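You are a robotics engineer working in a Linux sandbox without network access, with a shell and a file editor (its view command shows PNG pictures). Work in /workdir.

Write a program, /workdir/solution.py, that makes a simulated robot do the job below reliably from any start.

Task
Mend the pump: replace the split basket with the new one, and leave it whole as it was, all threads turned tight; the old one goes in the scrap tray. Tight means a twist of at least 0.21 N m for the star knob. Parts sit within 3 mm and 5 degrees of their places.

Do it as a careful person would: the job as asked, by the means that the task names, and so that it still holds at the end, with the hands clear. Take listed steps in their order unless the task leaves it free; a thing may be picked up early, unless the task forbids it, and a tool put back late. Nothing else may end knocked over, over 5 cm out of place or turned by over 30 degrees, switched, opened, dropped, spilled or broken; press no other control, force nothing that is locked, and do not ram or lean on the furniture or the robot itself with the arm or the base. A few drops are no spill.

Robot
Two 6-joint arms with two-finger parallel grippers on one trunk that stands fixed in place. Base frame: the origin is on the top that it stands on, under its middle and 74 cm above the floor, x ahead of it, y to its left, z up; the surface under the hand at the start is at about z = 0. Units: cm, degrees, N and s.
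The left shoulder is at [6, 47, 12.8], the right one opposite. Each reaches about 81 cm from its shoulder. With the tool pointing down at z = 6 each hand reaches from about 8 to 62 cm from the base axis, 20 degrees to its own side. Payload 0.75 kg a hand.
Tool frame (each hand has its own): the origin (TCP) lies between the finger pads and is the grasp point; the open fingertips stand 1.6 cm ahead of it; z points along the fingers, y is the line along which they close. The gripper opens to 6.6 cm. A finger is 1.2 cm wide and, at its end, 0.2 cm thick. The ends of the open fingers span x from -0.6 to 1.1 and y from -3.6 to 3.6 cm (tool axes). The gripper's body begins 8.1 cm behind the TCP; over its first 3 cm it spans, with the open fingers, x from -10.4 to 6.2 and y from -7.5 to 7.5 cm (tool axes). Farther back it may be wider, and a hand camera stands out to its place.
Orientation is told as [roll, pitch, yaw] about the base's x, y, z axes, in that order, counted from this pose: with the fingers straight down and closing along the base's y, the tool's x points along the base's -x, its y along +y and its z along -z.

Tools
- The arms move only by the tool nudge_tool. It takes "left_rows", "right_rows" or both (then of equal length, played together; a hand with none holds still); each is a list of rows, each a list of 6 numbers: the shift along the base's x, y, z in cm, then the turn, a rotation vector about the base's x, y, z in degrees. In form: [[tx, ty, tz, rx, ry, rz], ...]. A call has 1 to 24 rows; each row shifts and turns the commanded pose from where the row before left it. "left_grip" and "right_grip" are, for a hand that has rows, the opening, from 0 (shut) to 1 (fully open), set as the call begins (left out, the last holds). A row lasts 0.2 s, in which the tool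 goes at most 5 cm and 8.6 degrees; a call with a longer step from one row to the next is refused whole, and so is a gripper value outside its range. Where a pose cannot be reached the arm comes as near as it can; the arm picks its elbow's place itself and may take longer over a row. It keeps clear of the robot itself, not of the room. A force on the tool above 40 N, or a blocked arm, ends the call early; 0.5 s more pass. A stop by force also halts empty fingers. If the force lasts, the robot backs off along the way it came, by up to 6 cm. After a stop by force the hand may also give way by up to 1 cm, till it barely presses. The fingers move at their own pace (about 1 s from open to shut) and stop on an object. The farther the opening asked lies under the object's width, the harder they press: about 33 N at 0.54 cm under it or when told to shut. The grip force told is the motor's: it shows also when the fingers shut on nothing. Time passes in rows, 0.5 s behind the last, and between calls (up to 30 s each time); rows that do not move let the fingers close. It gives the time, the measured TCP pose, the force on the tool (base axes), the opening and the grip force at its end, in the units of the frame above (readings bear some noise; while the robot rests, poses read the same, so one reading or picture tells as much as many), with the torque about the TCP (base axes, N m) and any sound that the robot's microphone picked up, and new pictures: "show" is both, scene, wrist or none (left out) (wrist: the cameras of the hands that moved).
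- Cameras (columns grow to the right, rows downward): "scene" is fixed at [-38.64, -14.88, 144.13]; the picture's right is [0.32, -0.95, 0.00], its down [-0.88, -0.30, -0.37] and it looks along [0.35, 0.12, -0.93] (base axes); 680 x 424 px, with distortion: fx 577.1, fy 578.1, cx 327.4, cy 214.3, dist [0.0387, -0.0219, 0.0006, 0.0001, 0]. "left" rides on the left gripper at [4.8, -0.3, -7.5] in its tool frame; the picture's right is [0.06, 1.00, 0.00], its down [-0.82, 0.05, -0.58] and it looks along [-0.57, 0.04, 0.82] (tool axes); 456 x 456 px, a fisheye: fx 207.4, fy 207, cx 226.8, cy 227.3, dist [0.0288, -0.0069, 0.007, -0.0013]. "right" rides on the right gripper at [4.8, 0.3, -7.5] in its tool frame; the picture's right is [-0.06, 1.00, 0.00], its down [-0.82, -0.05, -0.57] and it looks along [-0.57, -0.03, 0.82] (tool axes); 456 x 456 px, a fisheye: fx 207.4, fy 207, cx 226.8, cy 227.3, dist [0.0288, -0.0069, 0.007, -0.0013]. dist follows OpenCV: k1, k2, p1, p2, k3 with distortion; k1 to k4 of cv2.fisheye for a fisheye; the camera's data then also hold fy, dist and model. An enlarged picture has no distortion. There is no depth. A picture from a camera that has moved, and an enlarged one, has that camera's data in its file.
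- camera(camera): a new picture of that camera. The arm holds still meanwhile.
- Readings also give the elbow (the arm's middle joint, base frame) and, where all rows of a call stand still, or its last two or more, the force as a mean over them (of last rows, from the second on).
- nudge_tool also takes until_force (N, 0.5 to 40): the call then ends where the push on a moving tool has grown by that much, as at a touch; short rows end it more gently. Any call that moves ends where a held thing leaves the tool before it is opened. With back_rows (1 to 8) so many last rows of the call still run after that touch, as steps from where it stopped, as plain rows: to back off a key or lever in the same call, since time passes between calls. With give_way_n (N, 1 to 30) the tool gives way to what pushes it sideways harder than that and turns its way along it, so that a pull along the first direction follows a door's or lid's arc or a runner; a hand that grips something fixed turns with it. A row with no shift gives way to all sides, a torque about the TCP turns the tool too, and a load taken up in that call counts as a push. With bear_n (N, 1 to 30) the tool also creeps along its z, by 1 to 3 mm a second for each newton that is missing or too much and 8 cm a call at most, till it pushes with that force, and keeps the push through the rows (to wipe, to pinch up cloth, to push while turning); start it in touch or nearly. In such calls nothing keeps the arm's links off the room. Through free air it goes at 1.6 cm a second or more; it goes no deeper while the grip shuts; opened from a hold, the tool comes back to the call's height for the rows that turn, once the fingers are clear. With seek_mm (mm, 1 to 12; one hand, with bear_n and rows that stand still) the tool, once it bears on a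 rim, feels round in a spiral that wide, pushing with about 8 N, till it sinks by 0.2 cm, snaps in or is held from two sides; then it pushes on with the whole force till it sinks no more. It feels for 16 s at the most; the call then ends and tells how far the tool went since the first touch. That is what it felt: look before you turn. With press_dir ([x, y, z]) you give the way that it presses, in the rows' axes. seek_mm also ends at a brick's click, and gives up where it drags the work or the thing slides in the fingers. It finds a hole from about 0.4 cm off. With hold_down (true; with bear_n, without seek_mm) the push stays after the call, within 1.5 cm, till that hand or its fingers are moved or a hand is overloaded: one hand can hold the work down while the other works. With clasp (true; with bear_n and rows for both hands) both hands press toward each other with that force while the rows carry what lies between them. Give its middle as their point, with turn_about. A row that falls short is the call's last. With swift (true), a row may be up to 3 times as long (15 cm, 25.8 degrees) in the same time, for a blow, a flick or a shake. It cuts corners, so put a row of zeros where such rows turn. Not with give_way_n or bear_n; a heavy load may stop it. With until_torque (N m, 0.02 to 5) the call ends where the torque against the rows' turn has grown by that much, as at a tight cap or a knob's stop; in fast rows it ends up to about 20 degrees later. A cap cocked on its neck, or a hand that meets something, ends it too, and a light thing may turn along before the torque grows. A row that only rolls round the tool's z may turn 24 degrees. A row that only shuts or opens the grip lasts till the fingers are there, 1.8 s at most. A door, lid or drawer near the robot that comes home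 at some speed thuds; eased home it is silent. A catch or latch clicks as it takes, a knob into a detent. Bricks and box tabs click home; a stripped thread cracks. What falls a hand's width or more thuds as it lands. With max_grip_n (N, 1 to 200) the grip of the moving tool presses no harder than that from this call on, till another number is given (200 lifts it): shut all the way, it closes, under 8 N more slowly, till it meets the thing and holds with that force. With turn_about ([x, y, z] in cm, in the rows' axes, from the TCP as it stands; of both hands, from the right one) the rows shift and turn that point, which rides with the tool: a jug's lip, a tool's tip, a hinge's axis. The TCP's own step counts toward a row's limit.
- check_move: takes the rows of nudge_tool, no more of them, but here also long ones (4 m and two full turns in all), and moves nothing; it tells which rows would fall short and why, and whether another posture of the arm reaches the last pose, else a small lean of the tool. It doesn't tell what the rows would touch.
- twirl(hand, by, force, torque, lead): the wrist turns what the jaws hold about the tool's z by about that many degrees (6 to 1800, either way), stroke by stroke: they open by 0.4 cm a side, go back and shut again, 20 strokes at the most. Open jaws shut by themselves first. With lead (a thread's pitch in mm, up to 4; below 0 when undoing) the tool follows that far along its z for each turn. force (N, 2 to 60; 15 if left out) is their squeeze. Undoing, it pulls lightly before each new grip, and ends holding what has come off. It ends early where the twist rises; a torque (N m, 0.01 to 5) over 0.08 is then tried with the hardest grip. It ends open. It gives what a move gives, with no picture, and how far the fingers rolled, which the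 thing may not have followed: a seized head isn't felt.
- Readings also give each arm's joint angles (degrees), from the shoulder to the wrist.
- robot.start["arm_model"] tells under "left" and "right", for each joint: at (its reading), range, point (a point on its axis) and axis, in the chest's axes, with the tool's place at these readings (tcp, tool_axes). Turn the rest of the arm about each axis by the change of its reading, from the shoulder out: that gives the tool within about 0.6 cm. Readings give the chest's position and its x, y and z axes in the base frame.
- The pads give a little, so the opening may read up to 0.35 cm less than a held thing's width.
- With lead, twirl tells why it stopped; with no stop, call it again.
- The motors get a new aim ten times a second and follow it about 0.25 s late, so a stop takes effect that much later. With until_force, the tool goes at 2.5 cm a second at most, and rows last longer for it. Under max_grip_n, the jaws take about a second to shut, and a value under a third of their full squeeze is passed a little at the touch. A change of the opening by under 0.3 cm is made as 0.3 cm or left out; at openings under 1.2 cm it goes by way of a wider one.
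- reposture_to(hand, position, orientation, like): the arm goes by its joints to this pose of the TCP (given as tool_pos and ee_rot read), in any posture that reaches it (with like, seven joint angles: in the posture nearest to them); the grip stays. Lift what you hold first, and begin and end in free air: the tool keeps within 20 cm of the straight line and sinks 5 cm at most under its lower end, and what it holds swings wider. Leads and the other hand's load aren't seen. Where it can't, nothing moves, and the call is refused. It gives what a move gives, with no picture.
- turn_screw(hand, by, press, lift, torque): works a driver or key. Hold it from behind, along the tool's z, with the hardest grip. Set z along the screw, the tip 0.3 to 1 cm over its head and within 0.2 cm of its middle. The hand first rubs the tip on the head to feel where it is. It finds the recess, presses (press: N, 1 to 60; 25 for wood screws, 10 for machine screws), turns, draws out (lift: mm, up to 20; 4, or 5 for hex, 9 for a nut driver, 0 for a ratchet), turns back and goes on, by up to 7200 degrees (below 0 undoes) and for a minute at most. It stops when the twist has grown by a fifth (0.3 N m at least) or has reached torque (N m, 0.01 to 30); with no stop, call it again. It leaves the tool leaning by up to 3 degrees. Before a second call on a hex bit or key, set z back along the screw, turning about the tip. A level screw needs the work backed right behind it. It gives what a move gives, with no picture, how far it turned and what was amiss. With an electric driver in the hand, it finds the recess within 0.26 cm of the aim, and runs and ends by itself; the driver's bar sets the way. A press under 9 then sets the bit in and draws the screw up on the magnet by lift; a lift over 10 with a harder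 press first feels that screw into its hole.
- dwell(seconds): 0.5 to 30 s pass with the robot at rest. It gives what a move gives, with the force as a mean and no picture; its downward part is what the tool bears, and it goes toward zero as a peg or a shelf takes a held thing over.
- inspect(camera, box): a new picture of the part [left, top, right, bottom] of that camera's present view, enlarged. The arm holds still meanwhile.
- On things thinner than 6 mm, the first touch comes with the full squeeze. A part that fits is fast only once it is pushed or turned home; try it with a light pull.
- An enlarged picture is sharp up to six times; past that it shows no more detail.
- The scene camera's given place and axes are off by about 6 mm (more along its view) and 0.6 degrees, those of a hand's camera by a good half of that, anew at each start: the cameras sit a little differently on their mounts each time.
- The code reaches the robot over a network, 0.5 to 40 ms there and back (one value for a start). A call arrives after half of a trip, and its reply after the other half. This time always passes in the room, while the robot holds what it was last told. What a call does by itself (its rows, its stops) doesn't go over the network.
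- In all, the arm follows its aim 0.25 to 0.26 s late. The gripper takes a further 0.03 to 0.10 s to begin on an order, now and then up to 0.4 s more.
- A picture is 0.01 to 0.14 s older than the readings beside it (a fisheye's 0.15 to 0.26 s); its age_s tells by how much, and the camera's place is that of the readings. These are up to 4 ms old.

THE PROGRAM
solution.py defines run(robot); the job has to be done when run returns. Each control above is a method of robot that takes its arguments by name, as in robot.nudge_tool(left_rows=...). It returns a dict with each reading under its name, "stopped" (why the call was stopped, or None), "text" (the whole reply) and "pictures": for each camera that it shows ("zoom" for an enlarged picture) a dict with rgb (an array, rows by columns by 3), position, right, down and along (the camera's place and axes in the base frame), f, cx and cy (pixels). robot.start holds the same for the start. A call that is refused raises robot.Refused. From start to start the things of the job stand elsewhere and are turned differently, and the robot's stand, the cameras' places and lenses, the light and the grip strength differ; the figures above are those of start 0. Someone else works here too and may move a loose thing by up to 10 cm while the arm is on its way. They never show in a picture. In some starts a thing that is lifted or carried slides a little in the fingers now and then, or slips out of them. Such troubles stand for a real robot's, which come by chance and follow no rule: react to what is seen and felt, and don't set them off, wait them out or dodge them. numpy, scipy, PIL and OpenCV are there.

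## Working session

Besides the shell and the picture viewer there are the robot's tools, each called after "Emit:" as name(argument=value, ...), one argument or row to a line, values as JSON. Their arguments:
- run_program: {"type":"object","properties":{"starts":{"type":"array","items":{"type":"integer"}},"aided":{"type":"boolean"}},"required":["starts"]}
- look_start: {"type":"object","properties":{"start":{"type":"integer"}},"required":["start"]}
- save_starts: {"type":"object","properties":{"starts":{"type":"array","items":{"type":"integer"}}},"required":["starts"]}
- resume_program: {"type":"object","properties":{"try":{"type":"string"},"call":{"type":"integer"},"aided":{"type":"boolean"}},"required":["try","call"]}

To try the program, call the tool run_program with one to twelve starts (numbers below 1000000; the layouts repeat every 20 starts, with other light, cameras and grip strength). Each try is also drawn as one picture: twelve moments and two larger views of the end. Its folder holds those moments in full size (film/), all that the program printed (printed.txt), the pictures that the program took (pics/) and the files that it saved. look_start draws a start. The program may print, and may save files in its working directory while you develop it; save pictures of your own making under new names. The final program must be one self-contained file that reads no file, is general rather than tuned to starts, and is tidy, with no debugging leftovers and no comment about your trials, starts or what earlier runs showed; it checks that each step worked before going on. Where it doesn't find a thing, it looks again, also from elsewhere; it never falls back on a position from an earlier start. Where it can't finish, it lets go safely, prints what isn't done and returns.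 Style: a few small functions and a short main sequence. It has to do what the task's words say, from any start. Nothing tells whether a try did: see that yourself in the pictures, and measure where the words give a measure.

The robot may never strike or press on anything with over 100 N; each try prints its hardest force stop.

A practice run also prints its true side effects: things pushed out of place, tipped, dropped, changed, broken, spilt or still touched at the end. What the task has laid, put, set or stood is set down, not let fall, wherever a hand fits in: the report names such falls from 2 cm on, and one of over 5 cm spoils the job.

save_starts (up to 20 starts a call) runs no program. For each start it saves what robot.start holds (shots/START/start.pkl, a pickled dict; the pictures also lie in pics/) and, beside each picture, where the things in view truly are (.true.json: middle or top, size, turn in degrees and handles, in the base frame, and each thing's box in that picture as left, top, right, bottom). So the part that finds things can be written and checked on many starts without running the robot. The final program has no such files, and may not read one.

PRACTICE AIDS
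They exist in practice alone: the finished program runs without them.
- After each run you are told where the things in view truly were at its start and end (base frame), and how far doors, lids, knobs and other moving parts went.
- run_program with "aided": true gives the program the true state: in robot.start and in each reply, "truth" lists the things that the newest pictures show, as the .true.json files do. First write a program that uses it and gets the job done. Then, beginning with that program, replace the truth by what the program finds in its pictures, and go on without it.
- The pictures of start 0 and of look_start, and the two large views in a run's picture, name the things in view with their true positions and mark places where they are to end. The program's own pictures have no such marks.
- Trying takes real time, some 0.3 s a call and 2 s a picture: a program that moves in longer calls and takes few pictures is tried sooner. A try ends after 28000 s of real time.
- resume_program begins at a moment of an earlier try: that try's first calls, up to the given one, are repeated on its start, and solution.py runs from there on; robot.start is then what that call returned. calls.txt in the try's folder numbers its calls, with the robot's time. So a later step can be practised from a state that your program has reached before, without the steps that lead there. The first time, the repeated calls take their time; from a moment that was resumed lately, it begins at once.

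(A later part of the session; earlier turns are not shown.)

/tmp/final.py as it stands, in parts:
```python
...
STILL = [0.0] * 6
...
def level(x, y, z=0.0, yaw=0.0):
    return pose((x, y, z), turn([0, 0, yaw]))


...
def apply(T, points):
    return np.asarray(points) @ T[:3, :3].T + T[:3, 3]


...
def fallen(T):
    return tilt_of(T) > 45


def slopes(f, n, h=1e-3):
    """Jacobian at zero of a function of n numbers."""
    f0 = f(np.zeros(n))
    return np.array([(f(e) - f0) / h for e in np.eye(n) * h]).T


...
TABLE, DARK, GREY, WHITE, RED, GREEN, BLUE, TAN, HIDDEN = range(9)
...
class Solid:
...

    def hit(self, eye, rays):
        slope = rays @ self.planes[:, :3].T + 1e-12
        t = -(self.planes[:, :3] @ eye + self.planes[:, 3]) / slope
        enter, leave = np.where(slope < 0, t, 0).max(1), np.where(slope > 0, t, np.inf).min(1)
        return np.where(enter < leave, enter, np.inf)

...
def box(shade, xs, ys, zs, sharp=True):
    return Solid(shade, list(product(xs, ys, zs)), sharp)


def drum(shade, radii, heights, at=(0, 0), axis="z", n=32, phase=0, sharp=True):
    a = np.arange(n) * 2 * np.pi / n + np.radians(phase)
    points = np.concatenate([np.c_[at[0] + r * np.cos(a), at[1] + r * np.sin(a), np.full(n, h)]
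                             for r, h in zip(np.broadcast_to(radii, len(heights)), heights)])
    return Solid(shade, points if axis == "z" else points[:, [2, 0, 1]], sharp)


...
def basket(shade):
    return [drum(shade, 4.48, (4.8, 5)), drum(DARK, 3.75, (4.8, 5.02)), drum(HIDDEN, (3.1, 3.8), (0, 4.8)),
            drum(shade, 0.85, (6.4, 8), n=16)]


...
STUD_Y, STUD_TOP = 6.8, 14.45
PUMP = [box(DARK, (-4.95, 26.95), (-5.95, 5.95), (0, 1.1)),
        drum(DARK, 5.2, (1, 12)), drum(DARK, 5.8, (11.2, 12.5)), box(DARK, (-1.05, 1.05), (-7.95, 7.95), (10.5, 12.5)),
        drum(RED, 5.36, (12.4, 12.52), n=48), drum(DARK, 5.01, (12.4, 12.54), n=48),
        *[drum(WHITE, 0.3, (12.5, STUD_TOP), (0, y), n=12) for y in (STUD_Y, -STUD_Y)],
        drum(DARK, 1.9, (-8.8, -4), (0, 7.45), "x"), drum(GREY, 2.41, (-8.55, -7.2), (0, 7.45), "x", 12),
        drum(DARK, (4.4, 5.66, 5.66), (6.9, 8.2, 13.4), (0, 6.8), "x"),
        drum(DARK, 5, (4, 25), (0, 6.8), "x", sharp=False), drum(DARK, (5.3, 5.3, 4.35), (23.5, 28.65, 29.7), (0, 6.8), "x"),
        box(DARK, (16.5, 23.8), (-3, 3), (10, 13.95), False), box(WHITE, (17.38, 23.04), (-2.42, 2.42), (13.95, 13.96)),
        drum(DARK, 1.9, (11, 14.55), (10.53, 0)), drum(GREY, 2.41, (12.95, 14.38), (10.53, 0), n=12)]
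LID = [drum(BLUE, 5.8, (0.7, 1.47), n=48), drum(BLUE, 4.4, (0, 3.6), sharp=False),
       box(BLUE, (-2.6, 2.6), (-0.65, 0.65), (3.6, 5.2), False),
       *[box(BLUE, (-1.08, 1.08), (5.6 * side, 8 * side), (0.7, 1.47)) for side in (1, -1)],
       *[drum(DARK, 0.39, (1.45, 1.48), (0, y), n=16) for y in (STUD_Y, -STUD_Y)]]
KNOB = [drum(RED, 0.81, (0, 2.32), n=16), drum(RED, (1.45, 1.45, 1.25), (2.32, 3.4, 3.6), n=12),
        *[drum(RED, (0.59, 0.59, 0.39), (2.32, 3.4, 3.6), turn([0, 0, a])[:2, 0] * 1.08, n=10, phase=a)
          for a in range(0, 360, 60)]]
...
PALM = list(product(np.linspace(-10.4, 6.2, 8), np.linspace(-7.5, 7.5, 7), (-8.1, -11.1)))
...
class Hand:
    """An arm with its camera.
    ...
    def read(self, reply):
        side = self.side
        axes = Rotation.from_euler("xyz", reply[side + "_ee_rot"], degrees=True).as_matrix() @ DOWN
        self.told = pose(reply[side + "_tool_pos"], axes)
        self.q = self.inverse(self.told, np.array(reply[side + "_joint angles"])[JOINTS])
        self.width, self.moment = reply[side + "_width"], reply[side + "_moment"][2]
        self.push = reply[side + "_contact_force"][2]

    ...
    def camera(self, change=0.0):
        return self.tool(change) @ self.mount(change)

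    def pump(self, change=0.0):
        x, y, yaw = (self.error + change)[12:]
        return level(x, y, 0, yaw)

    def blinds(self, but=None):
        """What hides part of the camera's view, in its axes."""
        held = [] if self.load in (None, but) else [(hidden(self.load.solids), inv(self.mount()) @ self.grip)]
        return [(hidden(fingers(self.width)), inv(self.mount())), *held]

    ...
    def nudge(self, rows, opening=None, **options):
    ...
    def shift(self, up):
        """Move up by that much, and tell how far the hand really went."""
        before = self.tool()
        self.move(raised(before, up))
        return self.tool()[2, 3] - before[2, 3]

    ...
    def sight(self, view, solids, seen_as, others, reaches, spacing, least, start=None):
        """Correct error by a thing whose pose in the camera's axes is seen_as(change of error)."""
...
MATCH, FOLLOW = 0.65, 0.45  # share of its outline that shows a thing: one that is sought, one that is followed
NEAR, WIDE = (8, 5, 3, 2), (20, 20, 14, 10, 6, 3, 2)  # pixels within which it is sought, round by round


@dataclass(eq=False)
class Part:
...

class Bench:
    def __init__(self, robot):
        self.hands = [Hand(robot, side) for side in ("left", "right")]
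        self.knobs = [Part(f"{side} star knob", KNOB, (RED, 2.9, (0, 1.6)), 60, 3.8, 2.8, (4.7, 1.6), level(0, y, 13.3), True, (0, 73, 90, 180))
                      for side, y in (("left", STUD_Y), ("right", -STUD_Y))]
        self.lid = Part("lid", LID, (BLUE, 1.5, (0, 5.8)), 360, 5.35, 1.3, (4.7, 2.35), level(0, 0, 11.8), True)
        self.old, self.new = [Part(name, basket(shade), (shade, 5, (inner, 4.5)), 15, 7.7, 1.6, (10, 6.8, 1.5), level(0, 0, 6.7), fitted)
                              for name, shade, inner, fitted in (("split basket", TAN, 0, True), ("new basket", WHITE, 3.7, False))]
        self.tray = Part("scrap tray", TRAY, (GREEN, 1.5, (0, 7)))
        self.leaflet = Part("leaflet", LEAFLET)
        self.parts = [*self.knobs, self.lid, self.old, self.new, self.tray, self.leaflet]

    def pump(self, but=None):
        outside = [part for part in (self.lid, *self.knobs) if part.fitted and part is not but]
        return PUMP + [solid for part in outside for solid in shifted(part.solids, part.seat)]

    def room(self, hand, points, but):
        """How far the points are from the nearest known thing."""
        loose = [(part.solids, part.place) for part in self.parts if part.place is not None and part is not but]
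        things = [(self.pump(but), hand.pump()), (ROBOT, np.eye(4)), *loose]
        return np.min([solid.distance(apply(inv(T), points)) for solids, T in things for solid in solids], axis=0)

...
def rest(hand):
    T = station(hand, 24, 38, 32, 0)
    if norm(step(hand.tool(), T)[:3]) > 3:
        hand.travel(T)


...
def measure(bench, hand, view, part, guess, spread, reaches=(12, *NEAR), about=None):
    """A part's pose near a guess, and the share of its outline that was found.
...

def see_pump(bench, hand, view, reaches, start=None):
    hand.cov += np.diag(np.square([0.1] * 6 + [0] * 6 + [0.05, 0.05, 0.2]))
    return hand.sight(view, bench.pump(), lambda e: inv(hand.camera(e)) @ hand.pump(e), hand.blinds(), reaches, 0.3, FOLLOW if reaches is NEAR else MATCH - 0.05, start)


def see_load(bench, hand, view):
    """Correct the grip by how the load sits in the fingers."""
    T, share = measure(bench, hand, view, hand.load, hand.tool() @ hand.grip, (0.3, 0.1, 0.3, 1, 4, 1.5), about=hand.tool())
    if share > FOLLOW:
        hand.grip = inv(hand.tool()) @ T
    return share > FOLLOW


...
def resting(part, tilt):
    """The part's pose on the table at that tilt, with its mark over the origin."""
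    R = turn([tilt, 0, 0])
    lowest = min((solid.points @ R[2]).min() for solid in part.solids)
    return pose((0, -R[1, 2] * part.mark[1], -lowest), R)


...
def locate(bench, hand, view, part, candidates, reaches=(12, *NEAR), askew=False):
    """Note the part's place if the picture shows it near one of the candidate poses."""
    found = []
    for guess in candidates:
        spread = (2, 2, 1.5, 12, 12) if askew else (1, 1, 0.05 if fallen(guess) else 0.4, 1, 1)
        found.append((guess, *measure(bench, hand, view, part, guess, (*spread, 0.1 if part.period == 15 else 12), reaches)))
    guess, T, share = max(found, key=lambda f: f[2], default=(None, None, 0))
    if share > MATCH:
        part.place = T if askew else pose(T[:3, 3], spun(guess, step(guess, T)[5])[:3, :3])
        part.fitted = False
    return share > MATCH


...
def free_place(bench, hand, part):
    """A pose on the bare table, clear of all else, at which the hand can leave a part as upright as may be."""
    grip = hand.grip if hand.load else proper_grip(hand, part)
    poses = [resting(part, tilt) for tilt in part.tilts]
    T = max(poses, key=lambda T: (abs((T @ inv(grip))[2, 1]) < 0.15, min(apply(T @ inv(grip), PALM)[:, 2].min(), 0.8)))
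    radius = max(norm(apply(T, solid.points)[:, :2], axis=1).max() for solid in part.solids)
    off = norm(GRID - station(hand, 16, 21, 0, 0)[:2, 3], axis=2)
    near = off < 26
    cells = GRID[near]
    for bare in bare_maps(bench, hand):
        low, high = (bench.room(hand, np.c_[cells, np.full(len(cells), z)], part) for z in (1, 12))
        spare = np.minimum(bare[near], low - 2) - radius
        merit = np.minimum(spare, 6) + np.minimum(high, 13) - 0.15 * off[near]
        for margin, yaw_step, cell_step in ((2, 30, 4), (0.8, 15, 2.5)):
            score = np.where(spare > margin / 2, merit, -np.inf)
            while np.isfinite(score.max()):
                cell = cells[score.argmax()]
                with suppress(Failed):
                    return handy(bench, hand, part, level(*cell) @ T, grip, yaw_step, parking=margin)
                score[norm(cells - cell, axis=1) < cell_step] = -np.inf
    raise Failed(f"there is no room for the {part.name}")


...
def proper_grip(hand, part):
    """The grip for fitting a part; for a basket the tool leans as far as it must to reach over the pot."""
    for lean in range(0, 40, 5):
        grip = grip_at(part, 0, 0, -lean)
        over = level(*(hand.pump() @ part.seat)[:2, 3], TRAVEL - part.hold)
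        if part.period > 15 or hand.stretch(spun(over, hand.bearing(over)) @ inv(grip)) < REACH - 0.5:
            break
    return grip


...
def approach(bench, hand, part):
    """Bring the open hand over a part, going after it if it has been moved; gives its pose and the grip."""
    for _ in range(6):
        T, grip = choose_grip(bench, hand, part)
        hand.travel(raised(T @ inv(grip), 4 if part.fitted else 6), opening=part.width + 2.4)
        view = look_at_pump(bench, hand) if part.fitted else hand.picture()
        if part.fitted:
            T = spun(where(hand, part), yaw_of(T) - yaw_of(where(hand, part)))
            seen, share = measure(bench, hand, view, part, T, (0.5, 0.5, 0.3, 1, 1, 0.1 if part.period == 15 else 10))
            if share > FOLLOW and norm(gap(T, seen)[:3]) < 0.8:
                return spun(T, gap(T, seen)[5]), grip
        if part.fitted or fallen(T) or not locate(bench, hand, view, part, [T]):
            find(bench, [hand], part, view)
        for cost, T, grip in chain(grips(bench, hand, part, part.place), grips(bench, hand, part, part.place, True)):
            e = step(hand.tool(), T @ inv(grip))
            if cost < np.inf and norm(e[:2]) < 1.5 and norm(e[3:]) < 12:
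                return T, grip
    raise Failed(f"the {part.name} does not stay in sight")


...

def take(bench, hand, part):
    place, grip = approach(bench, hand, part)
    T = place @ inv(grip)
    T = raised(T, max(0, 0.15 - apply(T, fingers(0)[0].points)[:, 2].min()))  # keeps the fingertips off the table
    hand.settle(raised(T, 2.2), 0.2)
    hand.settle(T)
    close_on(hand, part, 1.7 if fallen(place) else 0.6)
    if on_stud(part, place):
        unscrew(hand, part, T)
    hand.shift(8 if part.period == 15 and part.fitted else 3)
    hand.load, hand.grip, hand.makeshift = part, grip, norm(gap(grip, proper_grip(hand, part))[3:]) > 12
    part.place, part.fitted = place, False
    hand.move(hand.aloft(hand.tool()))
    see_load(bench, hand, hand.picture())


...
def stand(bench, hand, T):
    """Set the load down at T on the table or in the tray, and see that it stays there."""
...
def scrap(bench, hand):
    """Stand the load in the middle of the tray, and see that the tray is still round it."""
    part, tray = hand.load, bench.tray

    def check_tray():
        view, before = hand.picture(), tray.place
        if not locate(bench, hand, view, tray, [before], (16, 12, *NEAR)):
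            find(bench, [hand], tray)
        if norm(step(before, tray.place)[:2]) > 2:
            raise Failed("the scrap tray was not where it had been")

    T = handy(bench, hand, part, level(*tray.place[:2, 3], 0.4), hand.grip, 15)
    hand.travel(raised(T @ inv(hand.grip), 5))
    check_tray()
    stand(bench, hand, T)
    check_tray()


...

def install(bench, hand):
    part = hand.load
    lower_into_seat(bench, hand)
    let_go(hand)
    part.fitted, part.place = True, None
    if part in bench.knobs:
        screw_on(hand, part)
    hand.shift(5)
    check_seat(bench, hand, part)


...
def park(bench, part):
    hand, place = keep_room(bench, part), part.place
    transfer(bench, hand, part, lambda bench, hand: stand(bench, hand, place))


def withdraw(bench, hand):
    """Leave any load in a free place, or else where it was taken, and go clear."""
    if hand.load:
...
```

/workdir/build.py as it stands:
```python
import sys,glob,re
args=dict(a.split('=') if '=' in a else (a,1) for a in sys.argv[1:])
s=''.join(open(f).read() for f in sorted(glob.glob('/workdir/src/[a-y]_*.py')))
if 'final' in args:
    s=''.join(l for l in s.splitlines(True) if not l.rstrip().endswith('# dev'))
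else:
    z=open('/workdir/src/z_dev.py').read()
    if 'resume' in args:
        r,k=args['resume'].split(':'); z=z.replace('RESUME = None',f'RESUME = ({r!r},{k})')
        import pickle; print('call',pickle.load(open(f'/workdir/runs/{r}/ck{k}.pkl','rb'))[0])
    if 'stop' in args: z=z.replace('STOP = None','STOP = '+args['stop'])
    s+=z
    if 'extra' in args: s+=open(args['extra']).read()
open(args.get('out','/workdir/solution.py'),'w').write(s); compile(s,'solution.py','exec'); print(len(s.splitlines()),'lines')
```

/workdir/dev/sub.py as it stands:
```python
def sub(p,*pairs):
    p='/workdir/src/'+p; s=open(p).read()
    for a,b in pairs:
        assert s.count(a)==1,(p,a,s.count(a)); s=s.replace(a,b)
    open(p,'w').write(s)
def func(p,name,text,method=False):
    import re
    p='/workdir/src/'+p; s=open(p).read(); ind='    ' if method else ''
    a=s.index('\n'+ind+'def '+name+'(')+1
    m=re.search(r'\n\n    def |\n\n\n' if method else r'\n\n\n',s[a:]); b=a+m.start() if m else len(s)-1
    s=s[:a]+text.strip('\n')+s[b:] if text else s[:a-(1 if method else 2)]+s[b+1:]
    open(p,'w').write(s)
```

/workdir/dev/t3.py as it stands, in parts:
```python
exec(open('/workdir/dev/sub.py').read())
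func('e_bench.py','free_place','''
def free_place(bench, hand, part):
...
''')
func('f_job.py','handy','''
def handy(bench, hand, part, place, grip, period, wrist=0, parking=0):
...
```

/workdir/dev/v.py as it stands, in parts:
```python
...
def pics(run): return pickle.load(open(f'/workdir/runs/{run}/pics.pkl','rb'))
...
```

View /workdir/runs/039_start114/film.png

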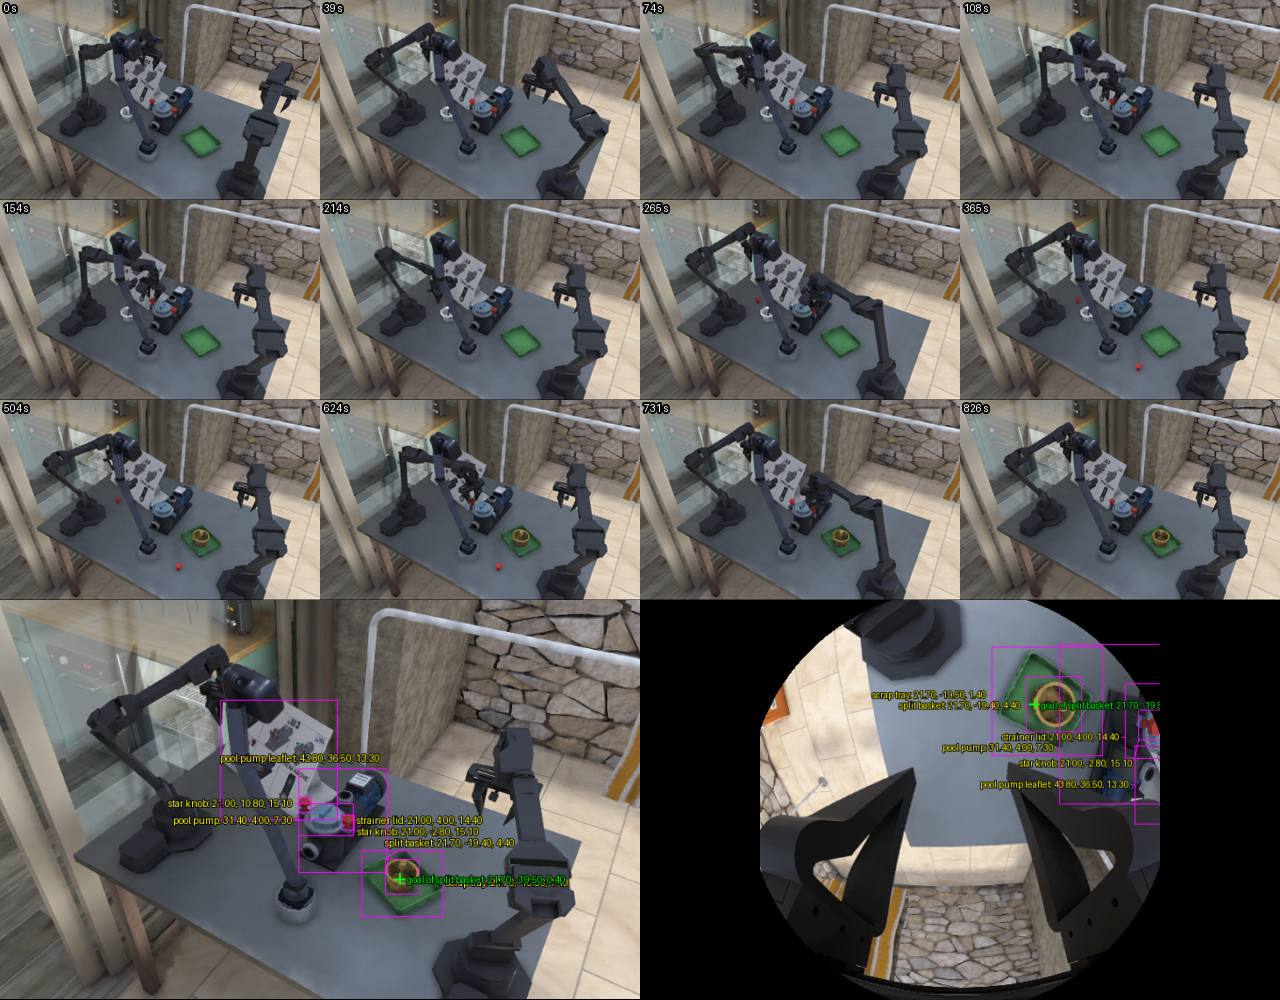

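```bash
cd /workdir; python3 - <<'E'
import pickle,cv2,numpy as np
P=pickle.load(open('runs/039_start114/pics.pkl','rb'))
print(len(P))
ims=[cv2.resize(P[k]['pic']['rgb'],None,fx=1.4,fy=1.4,interpolation=cv2.INTER_CUBIC) for k in (10,11,12,13)]
cv2.imwrite('pics/m.png',np.vstack([np.hstack(ims[:2]),np.hstack(ims[2:])])[...,::-1])
E
ls runs/00[1-4]*/pics | head -60
```

```text
59
runs/002_start1/pics:
000_left.json
000_left.png
000_right.json
000_right.png
000_scene.json
000_scene.png

runs/003_start12/pics:
000_left.json
000_left.png
000_right.json
000_right.png
000_scene.json
000_scene.png
001_scene.json
001_scene.png

runs/003_start14/pics:
000_left.json
000_left.png
000_right.json
000_right.png
000_scene.json
000_scene.png
001_scene.json
001_scene.png

runs/003_start8/pics:
000_left.json
000_left.png
000_right.json
000_right.png
000_scene.json
000_scene.png
001_scene.json
001_scene.png

runs/004_start12/pics:
000_left.json
000_left.png
000_right.json
000_right.png
000_scene.json
000_scene.png
001_zoom.json
001_zoom.png
002_zoom.json
002_zoom.png
003_zoom.json
003_zoom.png
004_zoom.json
004_zoom.png
005_zoom.json
005_zoom.png

runs/004_start8/pics:
000_left.json
000_left.png
000_right.json
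```

View /workdir/pics/m.png

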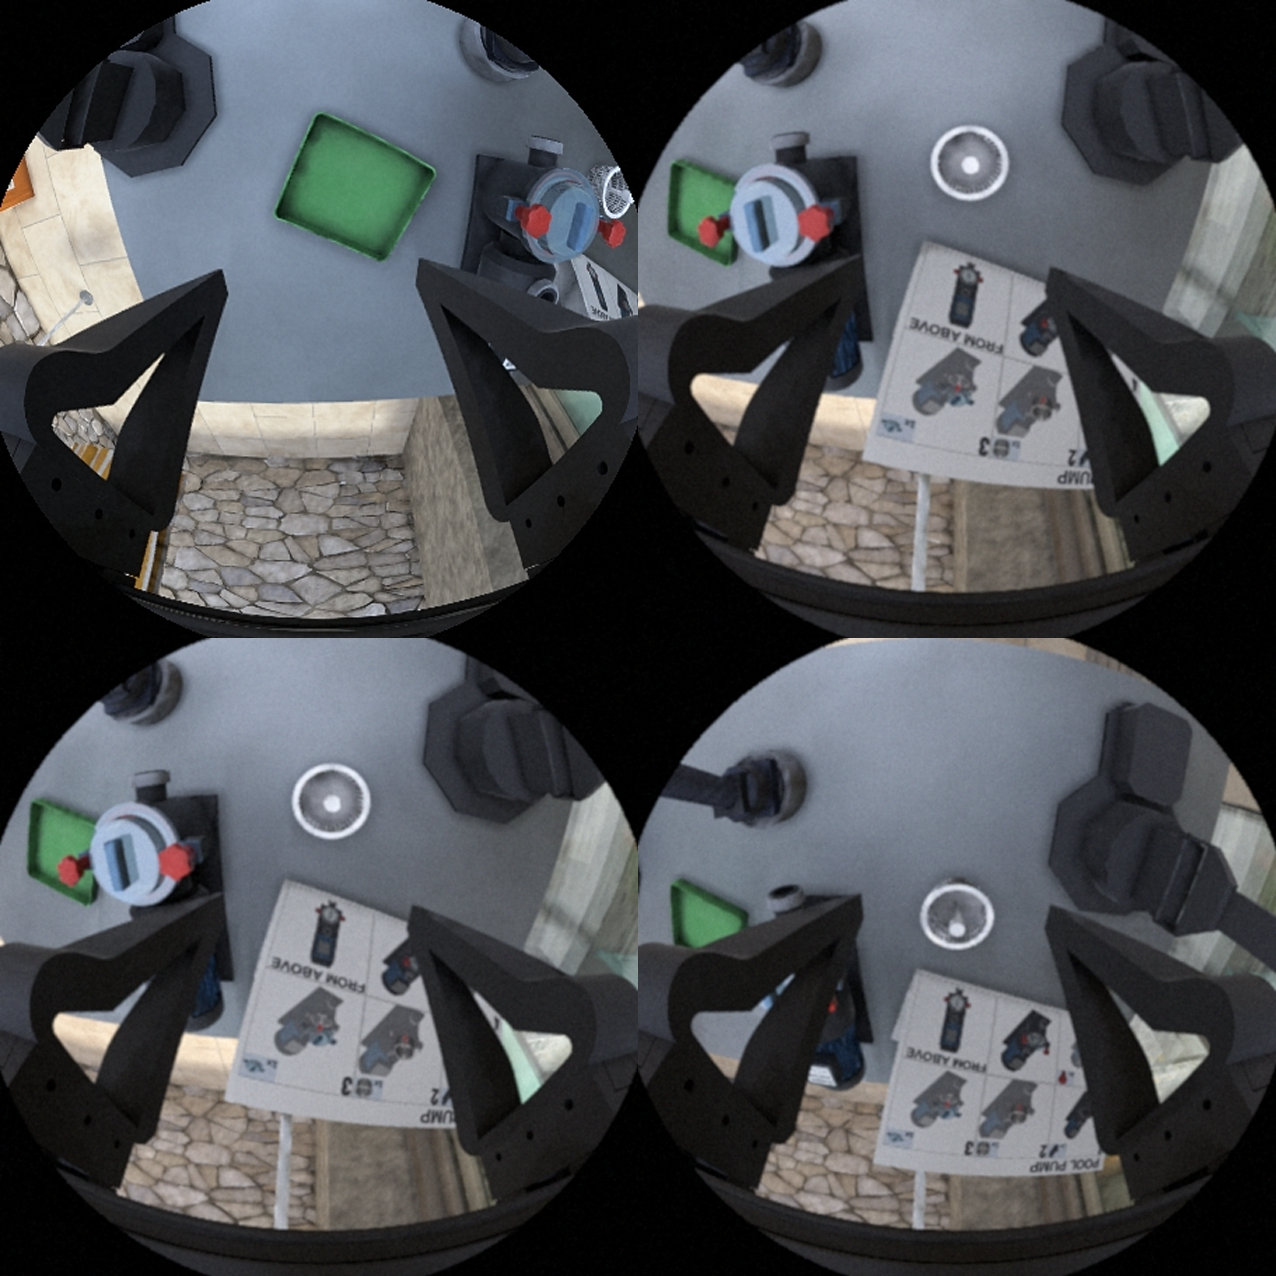

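View /workdir/runs/004_start12/pics/001_zoom.png

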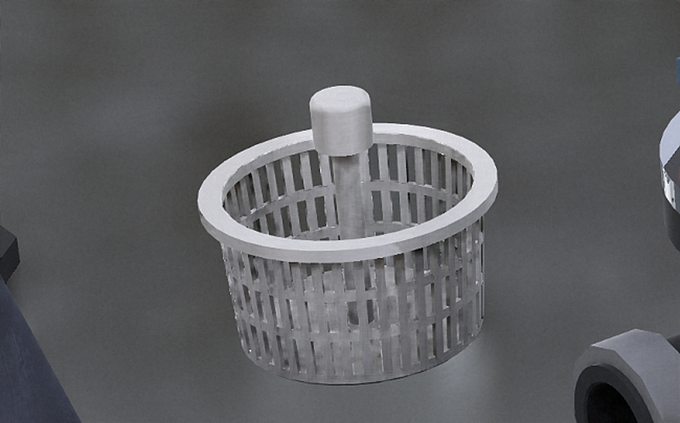

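```bash
cd /workdir; cp -r src src_bak_039; python3 - <<'E'
exec(open('dev/sub.py').read())
sub('b_shapes.py',
('''PUMP = [box(DARK, (-4.95, 26.95), (-5.95, 5.95), (0, 1.1)),
        drum(DARK, 5.2, (1, 12)), drum(DARK, 5.8, (11.2, 12.5)), box(DARK, (-1.05, 1.05), (-7.95, 7.95), (10.5, 12.5)),
        drum(RED, 5.36, (12.4, 12.52), n=48), drum(DARK, 5.01, (12.4, 12.54), n=48),
        *[drum(WHITE, 0.3, (12.5, STUD_TOP), (0, y), n=12) for y in (STUD_Y, -STUD_Y)],
        drum(DARK, 1.9, (-8.8, -4), (0, 7.45), "x"), drum(GREY, 2.41, (-8.55, -7.2), (0, 7.45), "x", 12),
        drum(DARK, (4.4, 5.66, 5.66), (6.9, 8.2, 13.4), (0, 6.8), "x"),
        drum(DARK, 5, (4, 25), (0, 6.8), "x", sharp=False), drum(DARK, (5.3, 5.3, 4.35), (23.5, 28.65, 29.7), (0, 6.8), "x"),
        box(DARK, (16.5, 23.8), (-3, 3), (10, 13.95), False), box(WHITE, (17.38, 23.04), (-2.42, 2.42), (13.95, 13.96)),
        drum(DARK, 1.9, (11, 14.55), (10.53, 0)), drum(GREY, 2.41, (12.95, 14.38), (10.53, 0), n=12)]
''',
'''POT = [drum(DARK, 5.2, (1, 12)), drum(DARK, 5.8, (11.2, 12.5)), box(DARK, (-1.05, 1.05), (-7.95, 7.95), (10.5, 12.5)),
       drum(RED, 5.36, (12.4, 12.52), n=48), drum(DARK, 5.01, (12.4, 12.54), n=48),
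       *[drum(WHITE, 0.3, (12.5, STUD_TOP), (0, y), n=12) for y in (STUD_Y, -STUD_Y)]]
INLET = [drum(DARK, 1.9, (-8.8, -4), (0, 7.45), "x"), drum(GREY, 2.41, (-8.55, -7.2), (0, 7.45), "x", 12)]
MOTOR = [drum(DARK, (4.4, 5.66, 5.66), (6.9, 8.2, 13.4), (0, 6.8), "x"),
         drum(DARK, 5, (4, 25), (0, 6.8), "x", sharp=False),
         drum(DARK, (5.3, 5.3, 4.35), (23.5, 28.65, 29.7), (0, 6.8), "x"),
         box(DARK, (16.5, 23.8), (-3, 3), (10, 13.95), False),
         box(WHITE, (17.38, 23.04), (-2.42, 2.42), (13.95, 13.96))]
OUTLET = [drum(DARK, 1.9, (11, 14.55), (10.53, 0)), drum(GREY, 2.41, (12.95, 14.38), (10.53, 0), n=12)]
PUMP = [box(DARK, (-4.95, 26.95), (-5.95, 5.95), (0, 1.1)), *POT, *INLET, *MOTOR, *OUTLET]
'''),
('''def slopes(f, n, h=1e-3):''','''def slopes(f, n, h=1e-3):''') if False else ('''    def hit(self, eye, rays):
''','''    def hit(self, eye, rays):
        """How far along each ray from eye it is met."""
'''))
sub('e_bench.py',
('''NEAR, WIDE = (8, 5, 3, 2), (20, 20, 14, 10, 6, 3, 2)  # pixels within which it is sought, round by round
''','''NEAR, WIDE = (8, 5, 3, 2), (20, 20, 14, 10, 6, 3, 2)  # pixels within which it is sought, round by round
ROUND = 15  # the period of a part that is alike from all sides
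'''),
('''class Bench:
    def __init__(self, robot):
        self.hands = [Hand(robot, side) for side in ("left", "right")]
        self.knobs = [Part(f"{side} star knob", KNOB, (RED, 2.9, (0, 1.6)), 60, 3.8, 2.8, (4.7, 1.6), level(0, y, 13.3), True, (0, 73, 90, 180))
                      for side, y in (("left", STUD_Y), ("right", -STUD_Y))]
        self.lid = Part("lid", LID, (BLUE, 1.5, (0, 5.8)), 360, 5.35, 1.3, (4.7, 2.35), level(0, 0, 11.8), True)
        self.old, self.new = [Part(name, basket(shade), (shade, 5, (inner, 4.5)), 15, 7.7, 1.6, (10, 6.8, 1.5), level(0, 0, 6.7), fitted)
                              for name, shade, inner, fitted in (("split basket", TAN, 0, True), ("new basket", WHITE, 3.7, False))]
''','''class Bench:
    """The hands, the parts, and what is known of where they are."""

    def __init__(self, robot):
        knob = dict(period=60, hold=3.8, width=2.8, entry=(4.7, 1.6), fitted=True, tilts=(0, 73, 90, 180))
        lid = dict(hold=5.35, width=1.3, entry=(4.7, 2.35), seat=level(0, 0, 11.8), fitted=True)
        strainer = dict(period=ROUND, hold=7.7, width=1.6, entry=(10, 6.8, 1.5), seat=level(0, 0, 6.7))
        self.hands = [Hand(robot, side) for side in ("left", "right")]
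        self.knobs = [Part(f"{side} star knob", KNOB, (RED, 2.9, (0, 1.6)), seat=level(0, y, 13.3), **knob)
                      for side, y in (("left", STUD_Y), ("right", -STUD_Y))]
        self.lid = Part("lid", LID, (BLUE, 1.5, (0, 5.8)), **lid)
        self.old = Part("split basket", basket(TAN), (TAN, 5, (0, 4.5)), fitted=True, **strainer)
        self.new = Part("new basket", basket(WHITE), (WHITE, 5, (3.7, 4.5)), **strainer)
'''),
('''    def pump(self, but=None):
        outside''','''    def pump(self, but=None):
        """The pump's solids with those of the parts that show on it."""
        outside'''),
('''def see_pump(bench, hand, view, reaches, start=None):
    hand.cov += np.diag(np.square([0.1] * 6 + [0] * 6 + [0.05, 0.05, 0.2]))
    return hand.sight(view, bench.pump(), lambda e: inv(hand.camera(e)) @ hand.pump(e), hand.blinds(), reaches, 0.3, FOLLOW if reaches is NEAR else MATCH - 0.05, start)
''','''def see_pump(bench, hand, view, reaches, start=None):
    """Correct the hand's errors and the pump's place by a picture of the pump."""
    hand.cov += np.diag(np.square([0.1] * 6 + [0] * 6 + [0.05, 0.05, 0.2]))
    least = FOLLOW if reaches is NEAR else MATCH - 0.05
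    return hand.sight(view, bench.pump(), lambda e: inv(hand.camera(e)) @ hand.pump(e), hand.blinds(),
                      reaches, 0.3, least, start)
'''),
('''    T, share = measure(bench, hand, view, hand.load, hand.tool() @ hand.grip, (0.3, 0.1, 0.3, 1, 4, 1.5), about=hand.tool())
    if share > FOLLOW:
        hand.grip = inv(hand.tool()) @ T
''','''    tool = hand.tool()
    T, share = measure(bench, hand, view, hand.load, tool @ hand.grip, (0.3, 0.1, 0.3, 1, 4, 1.5), about=tool)
    if share > FOLLOW:
        hand.grip = inv(tool) @ T
'''),
('''    found = []
    for guess in candidates:
        spread = (2, 2, 1.5, 12, 12) if askew else (1, 1, 0.05 if fallen(guess) else 0.4, 1, 1)
        found.append((guess, *measure(bench, hand, view, part, guess, (*spread, 0.1 if part.period == 15 else 12), reaches)))
''','''    found, spin = [], 0.1 if part.period == ROUND else 12
    for guess in candidates:
        spread = (2, 2, 1.5, 12, 12, spin) if askew else (1, 1, 0.05 if fallen(guess) else 0.4, 1, 1, spin)
        found.append((guess, *measure(bench, hand, view, part, guess, spread, reaches)))
'''),
('''    poses = [resting(part, tilt) for tilt in part.tilts]
    T = max(poses, key=lambda T: (abs((T @ inv(grip))[2, 1]) < 0.15, min(apply(T @ inv(grip), PALM)[:, 2].min(), 0.8)))
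''','''
    def ease(T):
        tool = T @ inv(grip)
        return abs(tool[2, 1]) < 0.15, min(apply(tool, PALM)[:, 2].min(), 0.8)  # fingers level, palm off the table

    T = max((resting(part, tilt) for tilt in part.tilts), key=ease)
'''))
sub('f_job.py',
('part.period > 15','part.period != ROUND'),
('''            seen, share = measure(bench, hand, view, part, T, (0.5, 0.5, 0.3, 1, 1, 0.1 if part.period == 15 else 10))
''','''            spread = (0.5, 0.5, 0.3, 1, 1, 0.1 if part.period == ROUND else 10)
            seen, share = measure(bench, hand, view, part, T, spread)
'''),
('hand.shift(8 if part.period == 15 and part.fitted else 3)','hand.shift(8 if part.period == ROUND and part.fitted else 3)'),
('hand.grip, 15)','hand.grip, ROUND)'),
('''def take(bench, hand, part):
''','''def take(bench, hand, part):
    """Grip a part wherever it is, undo it if it is screwed on, and lift it."""
'''),
('''def install(bench, hand):
''','''def install(bench, hand):
    """Put the load in its seat, screw it on if it is a knob, and see that it sits right."""
'''),
('''            stand(bench, hand, place)
    rest(hand)
''','''            stand(bench, hand, place)
    else:
        hand.nudge([STILL], opening=hand.width + 2)
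    rest(hand)
'''),
)
E
python3 build.py final out=/tmp/final.py; awk 'length>120{print FILENAME":"NR": "length": "$0}' /tmp/final.py; grep -n "15" /tmp/final.py | grep period
python3 - <<'E'
import ast,re
s=open('/tmp/final.py').read(); t=ast.parse(s)
names=[n.name for n in ast.walk(t) if isinstance(n,(ast.FunctionDef,ast.ClassDef))]+[x.id for n in t.body if isinstance(n,ast.Assign) for y in n.targets for x in ast.walk(y) if isinstance(x,ast.Name)]+[a.asname or a.name for n in t.body if isinstance(n,(ast.Import,ast.ImportFrom)) for a in n.names]
print('unused',[n for n in names if len(re.findall(r'\b'+n+r'\b',s))<2])
print('longest',sorted([(n.end_lineno-n.lineno+1,n.name) for n in ast.walk(t) if isinstance(n,ast.FunctionDef)])[-8:])
E
grep -n -i "open(\|pickle\|truth\|start \|trial\|# dev\|INFO" /tmp/final.py
```

```text
1173 lines
574:ROUND = 15  # the period of a part that is alike from all sides
unused ['run']
longest [(17, 'calibrate'), (19, 'approach'), (20, 'lower_into_seat'), (21, 'edges'), (21, 'fit'), (21, 'transfer'), (23, 'spots'), (25, 'free_place')]
299:    T = guess if start is None else start
474:            way = [pose(a + (b - a) * t, self.forward(start + (goal - start) * t)[0][:3, :3])
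509:        rows = self.rows(start + extra, goal + extra, 3)
510:        rows[0] += step(self.forward(start)[0], self.forward(start + extra)[0])
831:PITCH, THREAD = 0.1, 0.6  # a knob's rise for each turn, and from its seat to the start of the thread
```

```bash
cd /workdir; python3 build.py final; md5sum solution.py; python3 -c "
import importlib.util as u,pickle
s=u.spec_from_file_location('s','solution.py'); m=u.module_from_spec(s); import sys; sys.modules['s']=m; s.loader.exec_module(m)
class R: start=pickle.load(open('shots/0/start.pkl','rb'))
b=m.Bench(R); print([(p.name,p.period,p.hold,p.width,p.entry,p.fitted,p.tilts) for p in b.parts], len(m.PUMP))"
```

```text
1173 lines
c2e774b17f634d633fb1c418d114a3b4  solution.py
[('left star knob', 60, 3.8, 2.8, (4.7, 1.6), True, (0, 73, 90, 180)), ('right star knob', 60, 3.8, 2.8, (4.7, 1.6), True, (0, 73, 90, 180)), ('lid', 360, 5.35, 1.3, (4.7, 2.35), True, (0,)), ('split basket', 15, 7.7, 1.6, (10, 6.8, 1.5), True, (0,)), ('new basket', 15, 7.7, 1.6, (10, 6.8, 1.5), False, (0,)), ('scrap tray', 360, 0, 0, (), False, (0,)), ('leaflet', 360, 0, 0, (), False, (0,))] 17
```

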